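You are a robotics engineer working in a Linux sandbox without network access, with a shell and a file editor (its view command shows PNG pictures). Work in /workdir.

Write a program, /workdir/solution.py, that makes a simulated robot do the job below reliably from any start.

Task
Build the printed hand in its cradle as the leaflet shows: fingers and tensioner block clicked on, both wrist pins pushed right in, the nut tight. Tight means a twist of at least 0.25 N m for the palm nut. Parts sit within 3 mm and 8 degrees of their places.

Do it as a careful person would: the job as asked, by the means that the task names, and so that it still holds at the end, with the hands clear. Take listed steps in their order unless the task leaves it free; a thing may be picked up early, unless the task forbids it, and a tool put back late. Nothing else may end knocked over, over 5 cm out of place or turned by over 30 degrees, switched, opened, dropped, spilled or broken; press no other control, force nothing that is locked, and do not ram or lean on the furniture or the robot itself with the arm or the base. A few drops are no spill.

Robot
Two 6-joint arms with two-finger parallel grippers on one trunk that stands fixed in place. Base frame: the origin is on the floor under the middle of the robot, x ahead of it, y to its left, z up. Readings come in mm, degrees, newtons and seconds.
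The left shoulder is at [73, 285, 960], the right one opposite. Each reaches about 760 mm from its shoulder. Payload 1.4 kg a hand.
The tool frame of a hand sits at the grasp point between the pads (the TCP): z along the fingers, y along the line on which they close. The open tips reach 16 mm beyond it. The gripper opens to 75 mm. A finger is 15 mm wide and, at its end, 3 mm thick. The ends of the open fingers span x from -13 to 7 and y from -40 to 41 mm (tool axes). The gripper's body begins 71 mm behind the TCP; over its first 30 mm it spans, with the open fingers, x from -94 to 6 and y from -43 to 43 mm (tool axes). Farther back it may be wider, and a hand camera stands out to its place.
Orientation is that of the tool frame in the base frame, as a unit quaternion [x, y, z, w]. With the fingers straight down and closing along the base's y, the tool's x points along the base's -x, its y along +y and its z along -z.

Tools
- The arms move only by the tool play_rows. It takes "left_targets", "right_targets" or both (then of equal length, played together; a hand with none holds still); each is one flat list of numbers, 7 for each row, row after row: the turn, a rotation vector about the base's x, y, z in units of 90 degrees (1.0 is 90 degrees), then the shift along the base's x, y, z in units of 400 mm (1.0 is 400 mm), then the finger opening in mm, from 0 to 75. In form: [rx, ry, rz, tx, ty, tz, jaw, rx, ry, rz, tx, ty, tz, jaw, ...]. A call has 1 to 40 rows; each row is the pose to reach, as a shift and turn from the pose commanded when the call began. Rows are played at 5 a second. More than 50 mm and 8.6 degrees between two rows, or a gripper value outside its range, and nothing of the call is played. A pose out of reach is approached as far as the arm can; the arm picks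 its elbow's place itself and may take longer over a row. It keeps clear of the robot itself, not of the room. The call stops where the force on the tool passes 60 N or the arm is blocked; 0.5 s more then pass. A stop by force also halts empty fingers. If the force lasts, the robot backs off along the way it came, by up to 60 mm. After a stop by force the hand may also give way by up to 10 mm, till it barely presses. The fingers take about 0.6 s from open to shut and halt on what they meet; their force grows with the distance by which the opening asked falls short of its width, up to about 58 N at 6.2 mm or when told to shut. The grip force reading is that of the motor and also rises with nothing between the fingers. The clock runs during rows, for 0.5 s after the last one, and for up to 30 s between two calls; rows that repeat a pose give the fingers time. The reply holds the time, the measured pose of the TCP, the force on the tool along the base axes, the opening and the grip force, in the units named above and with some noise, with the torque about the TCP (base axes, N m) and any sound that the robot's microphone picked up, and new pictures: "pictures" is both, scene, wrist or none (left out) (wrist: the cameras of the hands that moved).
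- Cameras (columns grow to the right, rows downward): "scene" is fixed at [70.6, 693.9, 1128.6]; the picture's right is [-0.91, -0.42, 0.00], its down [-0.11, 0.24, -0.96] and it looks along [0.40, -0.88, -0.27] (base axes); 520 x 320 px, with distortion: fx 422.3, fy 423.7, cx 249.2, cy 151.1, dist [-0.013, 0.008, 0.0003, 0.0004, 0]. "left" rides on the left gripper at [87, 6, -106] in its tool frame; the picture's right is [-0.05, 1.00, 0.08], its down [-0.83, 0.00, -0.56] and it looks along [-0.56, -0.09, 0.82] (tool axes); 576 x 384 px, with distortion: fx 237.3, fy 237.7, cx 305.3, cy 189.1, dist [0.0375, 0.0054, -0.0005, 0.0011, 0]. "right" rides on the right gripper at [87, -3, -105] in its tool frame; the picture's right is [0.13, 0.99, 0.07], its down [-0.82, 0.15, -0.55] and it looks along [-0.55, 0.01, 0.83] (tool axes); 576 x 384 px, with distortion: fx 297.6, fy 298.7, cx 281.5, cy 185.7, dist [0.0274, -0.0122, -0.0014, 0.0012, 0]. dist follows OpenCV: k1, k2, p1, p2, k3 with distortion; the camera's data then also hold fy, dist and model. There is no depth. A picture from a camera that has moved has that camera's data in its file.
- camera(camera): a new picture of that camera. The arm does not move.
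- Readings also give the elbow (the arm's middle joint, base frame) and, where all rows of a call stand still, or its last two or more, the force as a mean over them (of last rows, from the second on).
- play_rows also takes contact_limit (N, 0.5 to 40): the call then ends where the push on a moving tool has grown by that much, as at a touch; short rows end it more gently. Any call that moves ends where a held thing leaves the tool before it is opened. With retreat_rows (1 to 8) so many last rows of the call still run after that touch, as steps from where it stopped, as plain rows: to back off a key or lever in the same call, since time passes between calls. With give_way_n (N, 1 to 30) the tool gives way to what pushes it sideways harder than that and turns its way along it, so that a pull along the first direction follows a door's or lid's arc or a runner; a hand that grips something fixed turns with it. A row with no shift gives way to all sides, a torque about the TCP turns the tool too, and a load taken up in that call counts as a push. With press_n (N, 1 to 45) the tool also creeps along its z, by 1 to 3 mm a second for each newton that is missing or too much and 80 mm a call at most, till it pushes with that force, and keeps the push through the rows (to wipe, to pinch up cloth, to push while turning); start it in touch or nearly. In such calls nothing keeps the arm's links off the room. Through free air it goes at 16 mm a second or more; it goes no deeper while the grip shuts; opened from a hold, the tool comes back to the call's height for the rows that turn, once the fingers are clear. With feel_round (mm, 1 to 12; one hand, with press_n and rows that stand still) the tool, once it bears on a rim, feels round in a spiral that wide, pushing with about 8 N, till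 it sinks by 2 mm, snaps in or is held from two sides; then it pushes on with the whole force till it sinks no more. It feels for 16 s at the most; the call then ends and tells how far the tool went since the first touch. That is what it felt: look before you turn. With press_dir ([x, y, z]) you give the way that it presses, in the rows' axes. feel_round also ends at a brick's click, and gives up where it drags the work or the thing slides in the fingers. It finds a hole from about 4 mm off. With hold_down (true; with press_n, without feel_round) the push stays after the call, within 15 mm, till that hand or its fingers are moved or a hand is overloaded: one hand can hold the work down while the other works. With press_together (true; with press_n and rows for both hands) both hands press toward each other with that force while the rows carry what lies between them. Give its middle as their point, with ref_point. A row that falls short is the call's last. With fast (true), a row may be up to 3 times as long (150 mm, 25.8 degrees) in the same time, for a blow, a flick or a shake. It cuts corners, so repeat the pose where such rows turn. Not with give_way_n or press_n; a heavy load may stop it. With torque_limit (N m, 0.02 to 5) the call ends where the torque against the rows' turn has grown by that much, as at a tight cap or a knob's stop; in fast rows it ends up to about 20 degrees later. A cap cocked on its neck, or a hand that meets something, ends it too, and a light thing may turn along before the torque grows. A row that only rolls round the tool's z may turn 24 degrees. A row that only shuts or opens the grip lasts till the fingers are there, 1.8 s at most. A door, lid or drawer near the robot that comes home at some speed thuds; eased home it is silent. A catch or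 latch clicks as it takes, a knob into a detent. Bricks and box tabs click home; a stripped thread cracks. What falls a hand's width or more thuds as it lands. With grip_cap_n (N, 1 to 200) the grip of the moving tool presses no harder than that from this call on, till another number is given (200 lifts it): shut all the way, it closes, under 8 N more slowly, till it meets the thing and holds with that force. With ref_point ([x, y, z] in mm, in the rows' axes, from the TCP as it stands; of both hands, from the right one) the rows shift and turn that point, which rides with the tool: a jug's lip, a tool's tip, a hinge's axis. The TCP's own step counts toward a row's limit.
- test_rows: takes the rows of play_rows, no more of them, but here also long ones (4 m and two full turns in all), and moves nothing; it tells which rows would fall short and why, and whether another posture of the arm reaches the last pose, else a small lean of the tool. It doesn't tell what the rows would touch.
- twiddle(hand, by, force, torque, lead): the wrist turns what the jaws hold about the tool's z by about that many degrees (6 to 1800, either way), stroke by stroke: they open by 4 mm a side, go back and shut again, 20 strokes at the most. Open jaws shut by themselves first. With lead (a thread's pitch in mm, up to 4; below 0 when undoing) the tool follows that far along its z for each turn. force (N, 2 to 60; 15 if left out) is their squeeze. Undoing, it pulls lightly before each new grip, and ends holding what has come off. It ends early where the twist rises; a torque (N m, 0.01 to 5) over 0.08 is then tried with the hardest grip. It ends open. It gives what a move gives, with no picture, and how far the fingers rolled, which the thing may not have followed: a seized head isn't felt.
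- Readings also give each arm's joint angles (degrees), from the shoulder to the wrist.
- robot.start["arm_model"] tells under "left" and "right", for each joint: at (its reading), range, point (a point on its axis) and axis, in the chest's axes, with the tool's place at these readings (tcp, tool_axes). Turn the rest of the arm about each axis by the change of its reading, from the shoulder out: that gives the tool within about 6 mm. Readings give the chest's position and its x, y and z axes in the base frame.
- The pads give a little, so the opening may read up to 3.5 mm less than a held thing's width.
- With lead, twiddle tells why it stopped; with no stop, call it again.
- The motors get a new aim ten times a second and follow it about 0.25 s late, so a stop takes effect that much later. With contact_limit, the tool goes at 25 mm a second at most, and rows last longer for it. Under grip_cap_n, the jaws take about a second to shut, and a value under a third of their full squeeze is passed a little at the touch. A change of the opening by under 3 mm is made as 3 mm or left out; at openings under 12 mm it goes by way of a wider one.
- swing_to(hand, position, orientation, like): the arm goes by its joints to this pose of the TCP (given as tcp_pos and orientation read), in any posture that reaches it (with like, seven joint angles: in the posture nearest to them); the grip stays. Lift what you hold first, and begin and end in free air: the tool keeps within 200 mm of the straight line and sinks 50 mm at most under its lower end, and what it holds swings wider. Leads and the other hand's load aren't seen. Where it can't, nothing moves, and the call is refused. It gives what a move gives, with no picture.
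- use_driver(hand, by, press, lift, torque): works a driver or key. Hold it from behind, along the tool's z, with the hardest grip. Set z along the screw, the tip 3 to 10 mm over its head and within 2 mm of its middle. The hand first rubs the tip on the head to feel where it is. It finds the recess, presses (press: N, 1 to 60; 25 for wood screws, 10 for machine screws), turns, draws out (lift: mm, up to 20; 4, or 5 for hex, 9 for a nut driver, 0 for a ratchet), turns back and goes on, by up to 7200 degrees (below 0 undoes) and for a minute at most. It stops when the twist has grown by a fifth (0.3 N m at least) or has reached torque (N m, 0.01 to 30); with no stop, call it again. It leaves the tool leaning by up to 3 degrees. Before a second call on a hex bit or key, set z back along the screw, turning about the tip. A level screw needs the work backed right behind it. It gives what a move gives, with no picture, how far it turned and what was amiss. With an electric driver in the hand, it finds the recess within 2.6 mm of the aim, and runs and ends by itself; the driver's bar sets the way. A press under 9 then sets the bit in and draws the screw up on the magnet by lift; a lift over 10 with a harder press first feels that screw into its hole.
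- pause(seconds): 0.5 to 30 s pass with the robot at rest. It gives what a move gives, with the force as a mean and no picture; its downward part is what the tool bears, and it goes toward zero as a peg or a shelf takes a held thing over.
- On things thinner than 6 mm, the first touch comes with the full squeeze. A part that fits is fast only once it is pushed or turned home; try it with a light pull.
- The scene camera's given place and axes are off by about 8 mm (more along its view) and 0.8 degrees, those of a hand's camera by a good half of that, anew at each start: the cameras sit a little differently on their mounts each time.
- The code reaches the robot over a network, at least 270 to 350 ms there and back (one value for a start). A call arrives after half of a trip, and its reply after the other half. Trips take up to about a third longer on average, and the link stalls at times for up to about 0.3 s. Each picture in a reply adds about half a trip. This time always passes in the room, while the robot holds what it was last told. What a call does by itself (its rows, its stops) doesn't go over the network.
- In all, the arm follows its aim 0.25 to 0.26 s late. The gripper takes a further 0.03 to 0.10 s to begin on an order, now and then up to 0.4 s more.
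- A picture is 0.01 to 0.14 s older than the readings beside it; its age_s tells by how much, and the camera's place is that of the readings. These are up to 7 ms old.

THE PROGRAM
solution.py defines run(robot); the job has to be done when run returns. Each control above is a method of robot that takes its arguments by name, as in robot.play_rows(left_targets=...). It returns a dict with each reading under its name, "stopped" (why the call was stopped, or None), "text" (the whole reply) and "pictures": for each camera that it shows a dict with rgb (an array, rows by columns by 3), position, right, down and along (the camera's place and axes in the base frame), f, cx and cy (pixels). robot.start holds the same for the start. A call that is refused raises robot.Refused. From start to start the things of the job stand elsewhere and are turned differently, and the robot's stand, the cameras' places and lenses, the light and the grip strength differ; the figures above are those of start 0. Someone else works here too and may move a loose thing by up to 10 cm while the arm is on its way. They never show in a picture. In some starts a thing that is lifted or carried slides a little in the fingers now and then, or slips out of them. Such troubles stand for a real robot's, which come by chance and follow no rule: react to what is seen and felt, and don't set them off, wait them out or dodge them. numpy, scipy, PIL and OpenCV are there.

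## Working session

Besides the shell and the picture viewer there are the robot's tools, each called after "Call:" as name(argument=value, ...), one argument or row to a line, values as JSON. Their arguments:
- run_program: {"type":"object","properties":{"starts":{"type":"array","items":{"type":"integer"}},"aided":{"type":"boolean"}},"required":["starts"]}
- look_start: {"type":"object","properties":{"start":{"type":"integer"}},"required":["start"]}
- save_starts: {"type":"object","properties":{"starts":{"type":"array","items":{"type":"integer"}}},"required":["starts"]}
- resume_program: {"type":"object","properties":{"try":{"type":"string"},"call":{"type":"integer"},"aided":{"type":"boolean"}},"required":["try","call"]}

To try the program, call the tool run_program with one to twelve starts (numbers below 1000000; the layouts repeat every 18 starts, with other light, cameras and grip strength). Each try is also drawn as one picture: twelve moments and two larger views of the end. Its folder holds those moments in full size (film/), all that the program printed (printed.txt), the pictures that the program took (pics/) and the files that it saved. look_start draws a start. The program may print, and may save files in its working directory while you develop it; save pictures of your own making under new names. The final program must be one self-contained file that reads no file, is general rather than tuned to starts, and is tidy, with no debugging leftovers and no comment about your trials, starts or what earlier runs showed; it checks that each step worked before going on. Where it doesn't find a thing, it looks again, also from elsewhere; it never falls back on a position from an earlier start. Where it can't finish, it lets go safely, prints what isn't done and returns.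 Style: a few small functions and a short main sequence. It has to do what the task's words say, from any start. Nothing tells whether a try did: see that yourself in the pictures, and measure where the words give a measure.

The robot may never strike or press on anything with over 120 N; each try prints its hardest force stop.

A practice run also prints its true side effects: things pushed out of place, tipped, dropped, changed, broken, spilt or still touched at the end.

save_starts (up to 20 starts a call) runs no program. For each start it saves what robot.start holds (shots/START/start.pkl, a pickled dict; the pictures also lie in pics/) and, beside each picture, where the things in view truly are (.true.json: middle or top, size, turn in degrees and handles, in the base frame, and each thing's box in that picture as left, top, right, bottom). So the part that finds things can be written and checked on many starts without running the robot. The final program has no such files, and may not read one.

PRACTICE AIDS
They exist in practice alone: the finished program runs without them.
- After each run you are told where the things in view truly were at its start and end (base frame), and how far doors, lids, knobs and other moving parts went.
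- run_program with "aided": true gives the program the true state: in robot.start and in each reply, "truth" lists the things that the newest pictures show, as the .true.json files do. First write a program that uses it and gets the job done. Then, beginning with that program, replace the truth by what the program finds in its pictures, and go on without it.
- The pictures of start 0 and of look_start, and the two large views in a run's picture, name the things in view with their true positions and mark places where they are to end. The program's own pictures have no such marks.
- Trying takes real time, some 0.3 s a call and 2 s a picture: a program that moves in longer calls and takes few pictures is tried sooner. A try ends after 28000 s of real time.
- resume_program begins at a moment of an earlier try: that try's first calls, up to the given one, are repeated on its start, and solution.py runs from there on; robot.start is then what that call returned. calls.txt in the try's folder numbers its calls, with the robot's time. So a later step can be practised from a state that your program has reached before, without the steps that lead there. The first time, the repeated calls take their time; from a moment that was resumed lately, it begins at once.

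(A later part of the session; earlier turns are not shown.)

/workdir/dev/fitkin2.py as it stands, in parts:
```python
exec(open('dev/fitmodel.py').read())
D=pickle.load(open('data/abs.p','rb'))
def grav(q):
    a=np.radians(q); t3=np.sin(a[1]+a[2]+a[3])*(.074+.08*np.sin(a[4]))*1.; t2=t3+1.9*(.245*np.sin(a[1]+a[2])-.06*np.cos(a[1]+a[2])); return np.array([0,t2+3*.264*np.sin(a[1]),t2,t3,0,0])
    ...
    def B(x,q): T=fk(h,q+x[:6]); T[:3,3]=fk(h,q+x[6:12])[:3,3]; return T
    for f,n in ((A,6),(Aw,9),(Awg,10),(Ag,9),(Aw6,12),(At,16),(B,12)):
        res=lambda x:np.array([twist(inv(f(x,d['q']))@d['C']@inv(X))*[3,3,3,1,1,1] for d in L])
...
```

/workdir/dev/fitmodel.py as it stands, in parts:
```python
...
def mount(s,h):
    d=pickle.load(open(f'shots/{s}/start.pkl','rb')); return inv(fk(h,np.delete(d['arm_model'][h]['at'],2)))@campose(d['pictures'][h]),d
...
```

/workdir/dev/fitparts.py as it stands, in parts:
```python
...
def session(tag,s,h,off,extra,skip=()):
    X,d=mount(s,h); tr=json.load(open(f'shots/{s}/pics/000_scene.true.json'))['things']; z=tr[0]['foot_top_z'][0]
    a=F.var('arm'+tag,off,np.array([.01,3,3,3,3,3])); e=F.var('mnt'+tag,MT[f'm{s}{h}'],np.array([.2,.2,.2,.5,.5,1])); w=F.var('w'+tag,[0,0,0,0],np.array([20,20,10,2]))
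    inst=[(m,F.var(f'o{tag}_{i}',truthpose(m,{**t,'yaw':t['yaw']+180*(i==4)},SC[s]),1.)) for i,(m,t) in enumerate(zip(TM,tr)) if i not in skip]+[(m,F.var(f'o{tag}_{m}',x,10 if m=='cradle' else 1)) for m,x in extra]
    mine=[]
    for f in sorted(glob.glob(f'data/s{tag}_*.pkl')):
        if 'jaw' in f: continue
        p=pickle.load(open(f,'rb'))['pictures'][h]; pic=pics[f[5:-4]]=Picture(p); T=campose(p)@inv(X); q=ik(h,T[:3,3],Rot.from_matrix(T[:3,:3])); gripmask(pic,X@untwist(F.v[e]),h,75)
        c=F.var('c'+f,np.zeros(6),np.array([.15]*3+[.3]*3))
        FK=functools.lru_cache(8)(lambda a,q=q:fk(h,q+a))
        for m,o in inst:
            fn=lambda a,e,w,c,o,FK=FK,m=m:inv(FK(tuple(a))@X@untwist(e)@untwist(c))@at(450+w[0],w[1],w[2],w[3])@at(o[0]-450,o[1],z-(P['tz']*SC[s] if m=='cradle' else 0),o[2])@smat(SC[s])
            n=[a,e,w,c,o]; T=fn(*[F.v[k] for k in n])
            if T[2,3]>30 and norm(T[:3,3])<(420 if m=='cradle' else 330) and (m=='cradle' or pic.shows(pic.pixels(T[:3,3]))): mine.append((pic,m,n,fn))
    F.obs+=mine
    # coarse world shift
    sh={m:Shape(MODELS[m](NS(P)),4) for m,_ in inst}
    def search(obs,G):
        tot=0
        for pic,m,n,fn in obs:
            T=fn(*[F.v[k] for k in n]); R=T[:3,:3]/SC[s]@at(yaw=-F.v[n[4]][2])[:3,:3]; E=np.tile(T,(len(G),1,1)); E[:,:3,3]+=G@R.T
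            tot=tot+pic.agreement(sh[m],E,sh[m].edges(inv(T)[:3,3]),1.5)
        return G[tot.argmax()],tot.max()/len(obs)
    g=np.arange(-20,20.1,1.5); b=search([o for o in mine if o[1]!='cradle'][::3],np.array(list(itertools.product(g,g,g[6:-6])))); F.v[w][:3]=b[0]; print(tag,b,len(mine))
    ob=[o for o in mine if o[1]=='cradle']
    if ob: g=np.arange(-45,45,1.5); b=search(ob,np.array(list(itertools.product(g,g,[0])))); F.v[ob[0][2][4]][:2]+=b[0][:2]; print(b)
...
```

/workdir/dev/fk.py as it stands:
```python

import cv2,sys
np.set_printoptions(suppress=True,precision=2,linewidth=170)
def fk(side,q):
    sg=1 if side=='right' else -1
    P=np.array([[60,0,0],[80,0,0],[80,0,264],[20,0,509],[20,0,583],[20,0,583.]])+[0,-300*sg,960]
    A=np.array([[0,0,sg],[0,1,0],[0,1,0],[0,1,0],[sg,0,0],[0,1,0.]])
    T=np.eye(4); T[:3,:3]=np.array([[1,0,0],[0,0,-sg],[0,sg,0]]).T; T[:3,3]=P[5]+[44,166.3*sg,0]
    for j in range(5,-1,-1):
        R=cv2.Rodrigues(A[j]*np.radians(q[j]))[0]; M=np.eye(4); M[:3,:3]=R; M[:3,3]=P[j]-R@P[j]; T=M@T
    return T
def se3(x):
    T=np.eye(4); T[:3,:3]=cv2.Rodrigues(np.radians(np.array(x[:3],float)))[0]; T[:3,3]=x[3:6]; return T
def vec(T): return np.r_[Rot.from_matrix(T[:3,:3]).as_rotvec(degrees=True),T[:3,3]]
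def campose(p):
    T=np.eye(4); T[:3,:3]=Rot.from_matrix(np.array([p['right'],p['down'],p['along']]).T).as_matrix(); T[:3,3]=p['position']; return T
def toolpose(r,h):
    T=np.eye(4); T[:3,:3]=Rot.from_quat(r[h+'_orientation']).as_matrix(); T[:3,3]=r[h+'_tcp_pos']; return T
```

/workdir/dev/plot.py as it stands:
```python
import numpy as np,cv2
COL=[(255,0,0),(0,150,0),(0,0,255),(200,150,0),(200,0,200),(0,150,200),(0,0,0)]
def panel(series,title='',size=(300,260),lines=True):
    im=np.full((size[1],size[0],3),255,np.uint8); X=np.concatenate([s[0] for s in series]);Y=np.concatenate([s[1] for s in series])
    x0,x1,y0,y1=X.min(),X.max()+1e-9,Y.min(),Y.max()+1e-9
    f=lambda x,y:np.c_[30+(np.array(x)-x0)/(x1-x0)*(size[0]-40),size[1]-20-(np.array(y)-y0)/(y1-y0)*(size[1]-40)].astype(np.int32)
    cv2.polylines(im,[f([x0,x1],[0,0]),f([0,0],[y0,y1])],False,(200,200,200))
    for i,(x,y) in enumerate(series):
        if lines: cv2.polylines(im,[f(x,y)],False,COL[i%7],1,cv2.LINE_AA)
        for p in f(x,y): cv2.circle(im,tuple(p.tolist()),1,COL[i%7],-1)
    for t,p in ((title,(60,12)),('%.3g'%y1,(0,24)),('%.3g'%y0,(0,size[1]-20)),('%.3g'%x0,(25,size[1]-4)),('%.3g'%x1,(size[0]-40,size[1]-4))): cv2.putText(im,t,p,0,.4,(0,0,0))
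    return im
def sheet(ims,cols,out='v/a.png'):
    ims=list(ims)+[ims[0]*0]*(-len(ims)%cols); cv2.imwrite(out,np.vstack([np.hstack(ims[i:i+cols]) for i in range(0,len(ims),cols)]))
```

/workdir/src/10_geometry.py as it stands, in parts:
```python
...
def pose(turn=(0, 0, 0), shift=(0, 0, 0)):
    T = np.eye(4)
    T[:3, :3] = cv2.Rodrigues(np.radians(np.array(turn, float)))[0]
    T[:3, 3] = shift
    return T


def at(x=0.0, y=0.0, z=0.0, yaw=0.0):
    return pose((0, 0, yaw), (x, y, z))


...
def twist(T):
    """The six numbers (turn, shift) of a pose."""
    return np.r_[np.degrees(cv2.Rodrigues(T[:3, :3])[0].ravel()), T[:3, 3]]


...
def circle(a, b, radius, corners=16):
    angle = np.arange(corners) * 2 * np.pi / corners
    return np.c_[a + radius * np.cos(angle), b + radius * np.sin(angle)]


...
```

```bash
cd /workdir && export OMP_NUM_THREADS=1 OPENBLAS_NUM_THREADS=1 && python3 - <<'E'
s=open('dev/fitkin2.py').read()
s=s[:s.index("    for f,n in")]+'''
    def Aw7(x,q): return at(*x[6:9])@at(60,300 if h=='left' else -300,960)@pose([x[10],x[11],0])@at(-60,-300 if h=='left' else 300,-960)@fk(h,q+x[:6]+np.r_[0,x[9],x[12],x[13],0,0]*grav(q))
    for f,n in ((Aw6,12),(Aw7,14)):
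        res=lambda x:np.array([twist(inv(f(x,d['q']))@d['C']@inv(X))*[3,3,3,1,1,1] for d in L])
        r=least_squares(lambda x:np.r_[res(x).ravel(),x*.02],np.zeros(n),loss='soft_l1'); print('  ',f.__name__,r.x,'|',np.median(abs(res(r.x)),0)*1.48,round(r.cost))
    d=mount(int(tag.strip('r')),h)[1]; q=np.delete(d['arm_model'][h]['at'],2); print('   start err',f(r.x,q)[:3,3]-fk(h,q)[:3,3],d['chest position'],d['chest axes'],fk(h,q)[:3,3],d[h+'_tcp_pos'])
'''
exec(s)
for s in range(18):
    d=mount(s,'left')[1]; print(s,d['left_tcp_pos'],d['right_tcp_pos'],d['chest position'])
E
```

```text
0 46 tcp err [ 1.65  3.28 -2.36] [3.79 5.31 3.63] q range [ 76.77  70.58  98.17  94.95  79.44 208.2 ]
   Aw6 [-0.76 -0.61  0.76  3.01 -2.72  3.92 15.56 -5.45 -3.24  0.32 -0.1  -0.45] | [0.41 0.68 0.47 0.51 0.49 0.67] 36
   Aw7 [-0.76 -0.62  0.82  3.03 -2.73  3.92 15.42 -5.4  -3.38  0.39 -0.13 -0.48  0.    2.81] | [0.4  0.48 0.44 0.6  0.53 0.7 ] 33
   start err [10.8  14.54 -3.58] [0.1, 0.1, 960.1] [[1.0, 0.0, 0.0], [0.0, 1.0, 0.0], [0.0, 0.0, 1.0]] [ 160.07 -544.39  981.29] [160.1, -544.5, 981.5]
7 37 tcp err [-1.57  2.56  3.05] [1.22 4.32 2.2 ] q range [ 85.21  65.35  98.06  92.27  77.82 210.23]
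   Aw6 [ -0.19   0.1   -0.05  -2.67  -1.11  -0.6  -11.75   1.15  -0.19   0.16   0.17  -0.45] | [0.21 0.38 0.28 0.53 0.59 0.4 ] 19
   Aw7 [ -0.21  -0.06  -0.13  -2.59  -1.13  -0.61 -11.75   0.99  -0.75   0.31   0.19  -0.45   0.14   2.41] | [0.24 0.37 0.31 0.63 0.55 0.37] 17
   start err [-0.47  1.25 -0.79] [0.0, 0.1, 960.0] [[1.0, 0.0, 0.0], [0.0, 1.0, 0.0], [0.0, 0.0, 1.0]] [285.84 353.25 983.13] [286.0, 353.3, 983.2]
7r 39 tcp err [0.58 8.02 0.67] [2.4  3.15 1.97] q range [ 62.51  59.96  88.6   54.5   43.54 204.16]
   Aw6 [  0.41   0.5    0.23  -3.05   1.6   -3.68 -10.15   4.08   1.77   0.27  -0.06  -0.84] | [0.25 0.46 0.29 0.64 0.38 0.33] 20
   Aw7 [  0.41   0.46   0.17  -2.93   1.57  -3.68 -10.32   3.91   1.19   0.34  -0.05  -0.88   0.09   2.93] | [0.3  0.35 0.3  0.64 0.28 0.3 ] 18
   start err [ 1.22 -1.11 -0.2 ] [0.0, 0.1, 960.0] [[1.0, 0.0, 0.0], [0.0, 1.0, 0.0], [0.0, 0.0, 1.0]] [ 395.95 -302.98  884.03] [396.0, -303.0, 884.1]
14 21 tcp err [ 0.49 -0.33  0.46] [1.32 1.32 1.75] q range [ 43.27  48.97  73.52  46.36  43.13 206.07]
   Aw6 [-0.44  0.16  0.84 -0.39 -2.03  0.41  2.31  3.45  2.4   0.16  0.02 -0.52] | [0.27 0.33 0.44 0.59 0.56 0.48] 12
   Aw7 [-0.45 -0.1   0.68 -0.07 -1.99  0.4   2.19  3.3   0.59  0.37 -0.01 -0.58 -0.08  3.75] | [0.2  0.23 0.42 0.7  0.39 0.43] 11
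   start err [ 2.7  -1.6  -1.67] [0.1, 0.0, 959.8] [[1.0, 0.0003, 0.0], [-0.0003, 1.0, 0.0], [0.0, 0.0, 1.0]] [226.64 502.02 976.65] [226.3, 502.0, 976.9]
0 [271.6, -7.3, 983.1] [160.1, -544.5, 981.5] [0.1, 0.1, 960.1]
1 [270.8, -54.9, 979.5] [292.9, -454.7, 1000.5] [-0.1, -0.0, 960.1]
2 [272.5, -6.2, 985.5] [290.0, -417.5, 982.9] [0.2, 0.0, 960.0]
3 [273.6, -4.0, 970.0] [269.4, -372.9, 1028.0] [-0.1, 0.1, 959.8]
4 [316.1, 346.9, 969.4] [265.8, -358.8, 969.4] [0.1, -0.2, 960.1]
5 [270.9, -41.2, 972.6] [269.5, -403.4, 970.1] [-0.1, -0.1, 960.0]
6 [305.0, 300.3, 1022.5] [163.9, -537.2, 1022.5] [0.0, 0.1, 960.2]
7 [286.0, 353.3, 983.2] [396.0, -303.0, 884.1] [0.0, 0.1, 960.0]
8 [271.6, -4.0, 974.9] [165.5, -545.8, 971.6] [0.0, -0.2, 959.9]
9 [317.7, 348.1, 983.3] [159.0, -545.8, 986.3] [-0.2, 0.1, 959.9]
10 [272.1, -3.4, 984.2] [299.4, -312.3, 1018.5] [0.2, 0.3, 960.2]
11 [337.8, 197.9, 971.7] [266.1, -64.2, 973.2] [-0.0, -0.1, 960.0]
12 [315.1, 117.2, 981.5] [289.5, -162.1, 981.4] [0.1, -0.0, 960.0]
13 [316.4, 347.4, 979.8] [316.3, -364.0, 979.7] [-0.1, -0.0, 959.9]
14 [226.3, 502.0, 976.9] [288.7, -418.4, 975.3] [0.1, 0.0, 959.8]
15 [267.4, -50.9, 976.6] [311.6, -415.6, 995.0] [0.0, -0.1, 959.8]
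16 [271.1, -21.9, 973.8] [267.8, -411.7, 970.7] [0.1, 0.1, 959.7]
17 [271.4, -4.0, 976.4] [158.0, -537.1, 1028.1] [0.1, -0.1, 960.2]
```

```bash
cd /workdir && export OMP_NUM_THREADS=1 OPENBLAS_NUM_THREADS=1
cat > /tmp/a.py <<'E'
exec(open('dev/fitmodel.py').read())
im=np.full((900,1900,3),255,np.uint8)
f=lambda x,y:(int(900-y),int(850-x))
for y in (300,-300):
    for r in (100,200,300,400,500,600,700): cv2.circle(im,f(60,y),r,(210,210,210))
C=[(255,0,0),(200,120,255),(150,150,150),(255,150,0),(0,0,0),(0,0,0)]+[c for c in [(200,0,150),(0,0,255),(0,130,255),(0,200,220),(0,160,0)] for _ in (0,1)]
R=[]
for s in range(18):
    tr=json.load(open(f'shots/{s}/pics/000_scene.true.json'))['things']
    if len(tr)!=16: print(s,len(tr),[t.get('name') for t in tr][-3:])
    for i,t in enumerate(tr):
        x,y=t['centre'][:2]; cv2.circle(im,f(x,y),9 if i in(0,2,3) else 5,C[i%16],-1); r=np.hypot(x-60,abs(y)-300); R.append(r)
        if r>580 or r<170: cv2.putText(im,str(s),f(x,y-8),0,.5,(0,0,0))
print(np.percentile(R,[0,5,50,75,90,95,99,100])); print(tr[0])
cv2.imwrite('v/a.png',cv2.resize(im,None,fx=.7,fy=.7,interpolation=cv2.INTER_AREA))
E
python3 /tmp/a.py
```

```text
[127.39 226.19 440.39 521.04 594.23 617.39 664.97 690.31]
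{'name': 'printed palm', 'centre': [586.0, 65.0, 755.0], 'size': [121.0, 119.0, 38.0], 'yaw': 40.0, 'tilt': 0, 'foot_top_z': [736.0, 774.0], 'box': [290, 113, 328, 130]}
```

View /workdir/v/a.png

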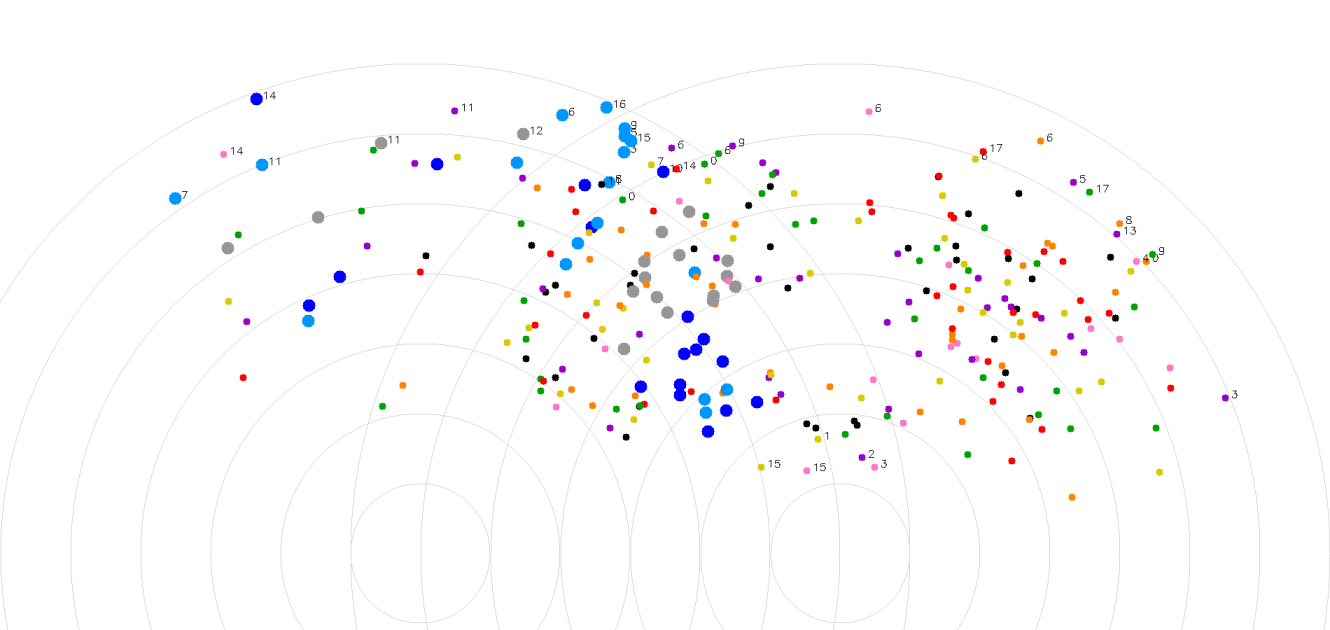

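View /workdir/runs/006_start1/film.png

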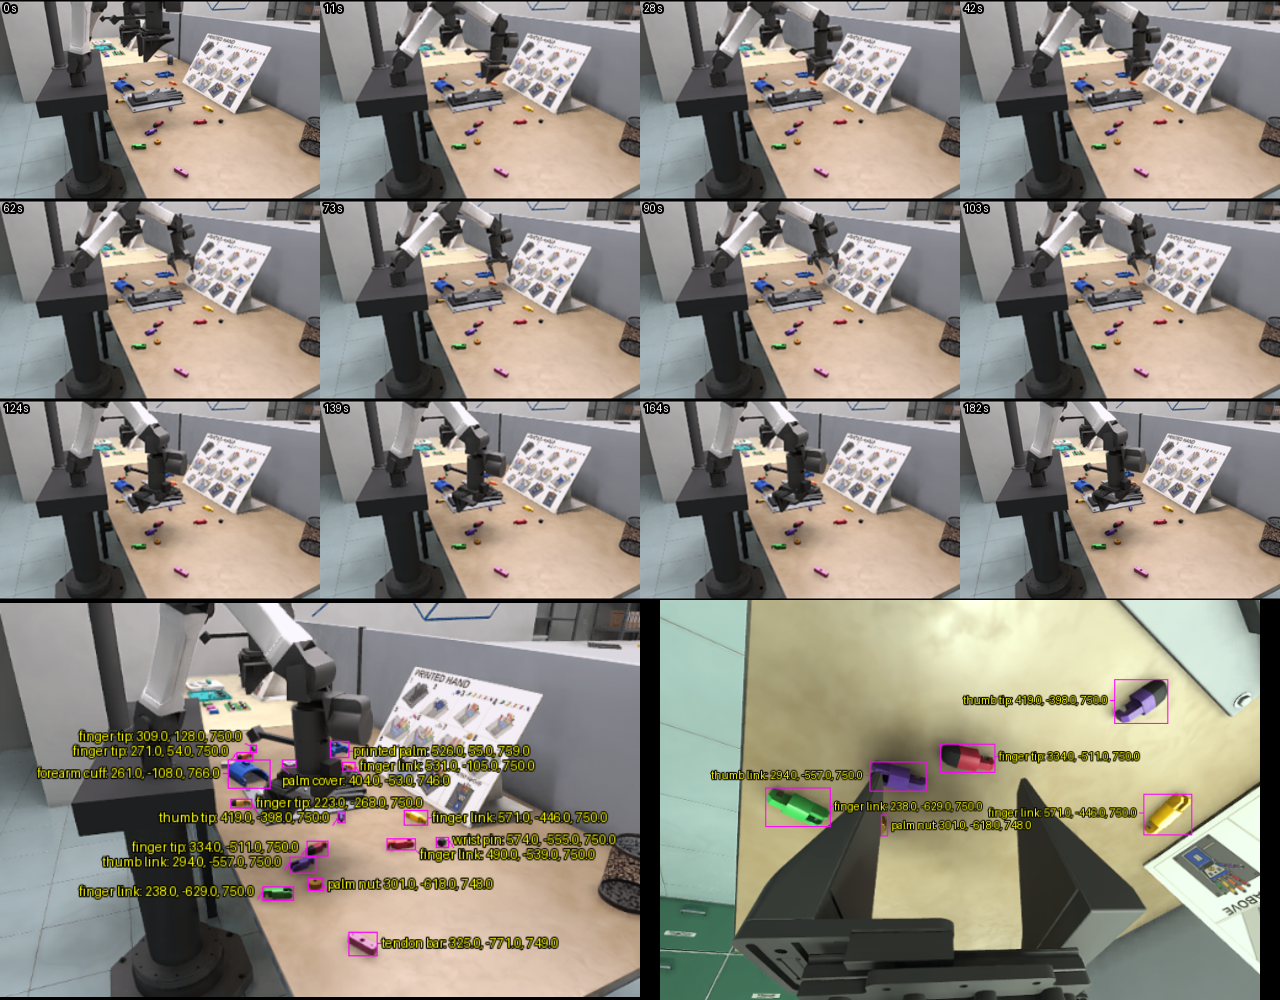

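```bash
cd /workdir && cat > /tmp/a.py <<'E'
exec(open('dev/base0.py').read());exec(open('dev/fk.py').read());exec(open('dev/plot.py').read())
def jac(q):
    T=fk('right',q); J=[]
    for j in range(6):
        U=fk('right',q+np.eye(6)[j]*.01); J.append(np.r_[(U[:3,3]-T[:3,3])/1000,Rot.from_matrix(U[:3,:3]@T[:3,:3].T).as_rotvec()]/np.radians(.01))
    return np.array(J)
ims=[]
for s in (0,1):
    o=pickle.load(open(f'runs/006_start{s}/out.pkl','rb'))
    C=np.array([x[1] for x in o]);Q=np.array([np.delete(x[2]['right_joint angles'],2) for x in o]);tag=np.array([x[0] for x in o])
    tau=np.array([jac(q)@np.r_[x[2]['right_ft_force'],x[2]['right_wrist_torque']] for q,x in zip(Q,o)])
    if s==0:
      for j in range(6): ims.append(panel([(C[tag==f'tri{n}',j]-C[tag==f'tri{n}',j][0],tau[tag==f'tri{n}',j]) for n in range(3)],f'j{j} tau vs cmd'))
    for j in range(6): ims.append(panel([((Q-C)[tag==f'tri{n}',j],tau[tag==f'tri{n}',j]) for n in range(3)],f'j{j} tau vs err',lines=False))
    print(tau[tag=='pause0'],tau[tag=='pause1'])
sheet(ims,6)
print(o[3][2]['text']); print(o[34][2]['text'])
print(pickle.load(open('shots/0/start.pkl','rb'))['arm_model']['right']['range'],pickle.load(open('shots/0/start.pkl','rb'))['arm_model']['left']['range'])
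E
python3 /tmp/a.py
```

```text
[[-0.38 -0.29 -0.    0.17  0.1  -0.04]
 [-0.15 -0.23 -0.13  0.02  0.05 -0.03]
 [ 0.08  0.15  0.23  0.14 -0.04 -0.02]] [[-0.53  0.86  1.38  0.96  0.09  0.13]
 [-0.44  0.02  0.62  0.61  0.17  0.07]
 [ 0.04  0.78  1.16  0.79 -0.08  0.1 ]]
[[ 0.03 -0.18 -0.44 -0.33 -0.03 -0.07]
 [-0.64 -0.36 -0.24 -0.04  0.24 -0.1 ]
 [-0.56 -0.36 -0.4  -0.15  0.19 -0.12]] [[-0.06 -1.13 -1.08 -0.51  0.1  -0.13]
 [-0.17 -0.3  -0.72 -0.56  0.02 -0.14]
 [-0.2  -0.74 -0.85 -0.48  0.09 -0.09]]
t: 5.6
left_tcp_pos: [270.9, -54.9, 979.5]
left_orientation: [0.002, 1.0, -0.012, 0.011]
left_ft_force: [-0.1, 0.3, -0.3]
left_wrist_torque: [-0.01, 0.0, 0.0]
left_opening: 75.0
left_gripper_force: 0.0
left_joint angles: [54.4, 38.0, 0.0, 53.7, 86.4, 90.3, 54.2]
left_elbow: [166.0, 152.1, 1168.0]
right_tcp_pos: [444.9, -268.6, 849.7]
right_orientation: [0.0, 1.0, -0.006, -0.008]
right_ft_force: [-1.2, 0.2, 1.4]
right_wrist_torque: [0.03, -0.02, 0.01]
right_opening: 75.0
right_gripper_force: 0.1
right_joint angles: [4.5, 40.7, 0.0, 79.4, 60.9, 90.7, 4.5]
right_elbow: [251.1, -285.0, 1160.1]
right joints allow a turn about the tool's z of: [110.0, -120.0]
chest position: [-0.1, -0.0, 960.1]
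chest axes: [[1.0, 0.0, 0.0], [0.0, 1.0, 0.0], [0.0, 0.0, 1.0]]
t: 45.7
left_tcp_pos: [270.9, -54.9, 979.5]
left_orientation: [0.002, 1.0, -0.012, 0.011]
left_ft_force: [-0.4, 0.7, 0.1]
left_mean force: [-0.17, 0.22, -0.3]
left_wrist_torque: [0.0, -0.04, 0.03]
left_opening: 75.0
left_gripper_force: 0.0
left_joint angles: [54.4, 38.0, 0.0, 53.7, 86.4, 90.3, 54.2]
left_elbow: [166.0, 152.1, 1168.0]
right_tcp_pos: [452.9, -269.6, 853.6]
right_orientation: [0.001, 1.0, 0.003, 0.009]
right_ft_force: [0.2, -1.7, 0.8]
right_mean force: [0.08, -0.49, 0.64]
right_wrist_torque: [0.04, -0.05, 0.03]
right_opening: 75.0
right_gripper_force: 0.0
right_joint angles: [3.9, 40.2, 0.0, 78.9, 59.9, 89.8, 4.0]
right_elbow: [249.9, -287.1, 1162.0]
chest position: [-0.1, -0.0, 960.1]
chest axes: [[1.0, 0.0, 0.0], [0.0, 1.0, 0.0], [0.0, 0.0, 1.0]]
[[-148.0, 173.0], [-88.0, 118.0], [0.0, 0.0], [2.0, 175.0], [-88.0, 88.0], [2.0, 178.0], [-118.0, 118.0]] [[-148.0, 173.0], [-88.0, 118.0], [0.0, 0.0], [2.0, 175.0], [-88.0, 88.0], [2.0, 178.0], [-118.0, 118.0]]
```

View /workdir/v/a.png

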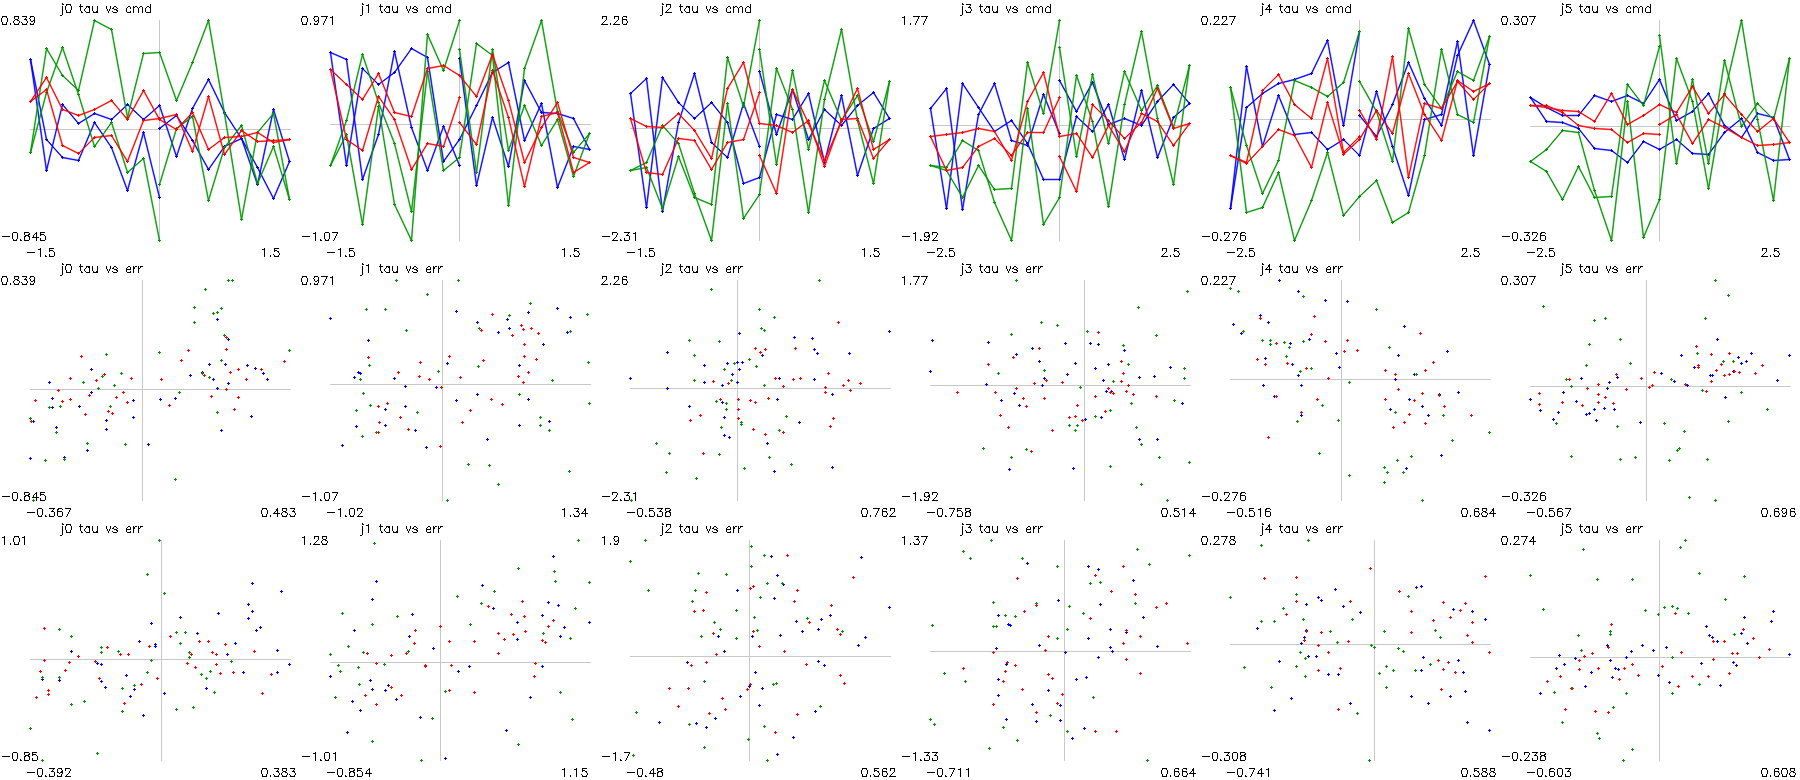

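```bash
cd /workdir && df -h . | tail -1 && ls runs/*/pics | tail -5
cat > src/40_arm.py <<'E'
# ---------------------------------------------------------------- arms

SET_OFF, UPPER_ARM, FOREARM, WRIST, TOOL = 20.0, 264.0, 252.2, 74.0, np.array([44, 0, 166.3])
LIMITS = np.array([[-140, -85, 14, -86, -85, -116], [140, 115, 158, 86, 85, 116]])
FRICTION = np.array([0.28, 0.75, 0.3, 0.25, 0.35, 0.35])


def forward(q):
    """The tool's pose, seen from the arm's foot, at joint angles q."""
    lean = np.cumsum(q[1:4])
    wrist = np.array([UPPER_ARM, FOREARM, WRIST]) @ np.exp(1j * np.radians(lean))
    return (at(yaw=q[0]) @ pose((0, lean[2], 0), (SET_OFF + wrist.imag, 0, wrist.real))
            @ pose((q[4], 0, 0)) @ at(yaw=q[5]) @ at(*TOOL))


def inverse(T):
    """Joint angles for one or many tool poses; not a number where they are out of reach."""
    x, y, z = np.moveaxis(T[..., :3, 3] - T[..., :3, :3] @ TOOL, -1, 0)
    bearing = np.arctan2(y, x)
    axes = (T[..., 0, :3] + 1j * T[..., 1, :3]) * np.exp(-1j * bearing)[..., None]
    lean = np.arctan2(axes[..., 2].real, T[..., 2, 2])
    reach = z + 1j * (np.hypot(x, y) - SET_OFF) - WRIST * np.exp(1j * lean)
    with np.errstate(invalid='ignore'):
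        elbow = np.arccos((abs(reach) ** 2 - UPPER_ARM ** 2 - FOREARM ** 2) / (2 * UPPER_ARM * FOREARM))
        shoulder = np.angle(reach / (UPPER_ARM + FOREARM * np.exp(1j * elbow)))
        return np.degrees(np.stack([bearing, shoulder, elbow, (lean - shoulder - elbow + np.pi) % (2 * np.pi) - np.pi,
                                    -np.arcsin(axes[..., 2].imag), np.arctan2(axes[..., 0].imag, axes[..., 1].imag)], -1))
E
cat > dev/x_survey.py <<'E'

import pickle,sys
def run(robot):
    sys.stdout=open('log.txt','w'); log=[robot.start]
    aim={}
    for h in ('left','right'):
        T=np.eye(4); T[:3,:3]=Rotation.from_quat(robot.start[h+'_orientation']).as_matrix(); T[:3,3]=robot.start[h+'_tcp_pos']; aim[h]=at(-60,-300 if h=='left' else 300,-960)@T
    def go(h,T,**kw):
        q0,q1=inverse(aim[h]),inverse(T); n=int(max(abs(q1-q0).max()/5,1))+1; rows=[]
        for f in list(np.linspace(0,1,n+1)[1:])+[1]:
            U=forward(q0+(q1-q0)*f); rows+=[*twist(U@inv(aim[h]))[:3]/90,*(U-aim[h])[:3,3]/400,75]
        r=robot.play_rows(**{h+'_targets':[float(x) for x in rows]},**kw); aim[h]=T; log.append(r)
        print(h,q1.round(),(np.array(r[h+'_tcp_pos'])-T[:3,3]-[60,300 if h=='left' else -300,960]).round(1),r['stopped'],[k for k in r if ' hand' in k])
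    def view(b,r,z,yaw,tilt): return at(yaw=b)@at(r,0,z-960)@pose((0,-tilt,0))@at(yaw=yaw)@pose((0,180,0))
    for h,s in (('left',1),('right',-1)): go(h,view(70*s,300,960,0,0))
    for h,s in (('left',1),('right',-1)):
        for b in (70,45,20,-5,-30): go(h,view(b*s,380,960,-90*s*-1*-1,0),pictures='wrist')
        for b,r,t in ((-45,360,15),(-20,250,0),(10,380,20),(60,300,0)): go(h,view(b*s,r,960,0,t),pictures='wrist')
    pickle.dump(log,open('log.pkl','wb')); sys.stdout.flush()
E
cat src/10_geometry.py src/40_arm.py dev/x_survey.py > solution.py
cat > /tmp/a.py <<'E'
exec(open('dev/base0.py').read());exec(open('dev/fk.py').read());exec(open('solution.py').read())
q=np.array([20,30,80,40,70,33.]); T=at(-60,300,-960)@fk('right',q); print(inverse(T),abs(forward(inverse(T))-T).max(),inverse(np.array([T,T])))
def view(b,r,z,yaw,tilt): return at(yaw=b)@at(r,0,z-960)@pose((0,-tilt,0))@at(yaw=yaw)@pose((0,180,0))
for a in ((0,380,960,-90,0),(0,360,960,0,15),(0,250,960,0,0)): print(inverse(view(*a)),view(*a)[:3,0])
E
python3 /tmp/a.py
```

```text
/dev/vda        252G  1.9G   80G   3% /
000_left.png
000_right.json
000_right.png
000_scene.json
000_scene.png
[ 20.    30.01  66.23  53.76 -20.    33.  ] 1.1368683772161603e-13 [[ 20.    30.01  66.23  53.76 -20.    33.  ]
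 [ 20.    30.01  66.23  53.76 -20.    33.  ]]
[-6.6  24.71 65.19 90.11  0.   83.4 ] [-0.  1. -0.]
[ 0.   15.01 77.6  72.39 -0.    0.  ] [-0.97  0.   -0.26]
[ 0.    4.96 90.21 84.83 -0.    0.  ] [-1.  0. -0.]
```

```bash
cd /workdir && sed -i 's/380,960,-90\*s\*-1\*-1,0/390,935,-90*s,0/' dev/x_survey.py && cat src/10_geometry.py src/40_arm.py dev/x_survey.py > solution.py
```

```text
(no output)
```

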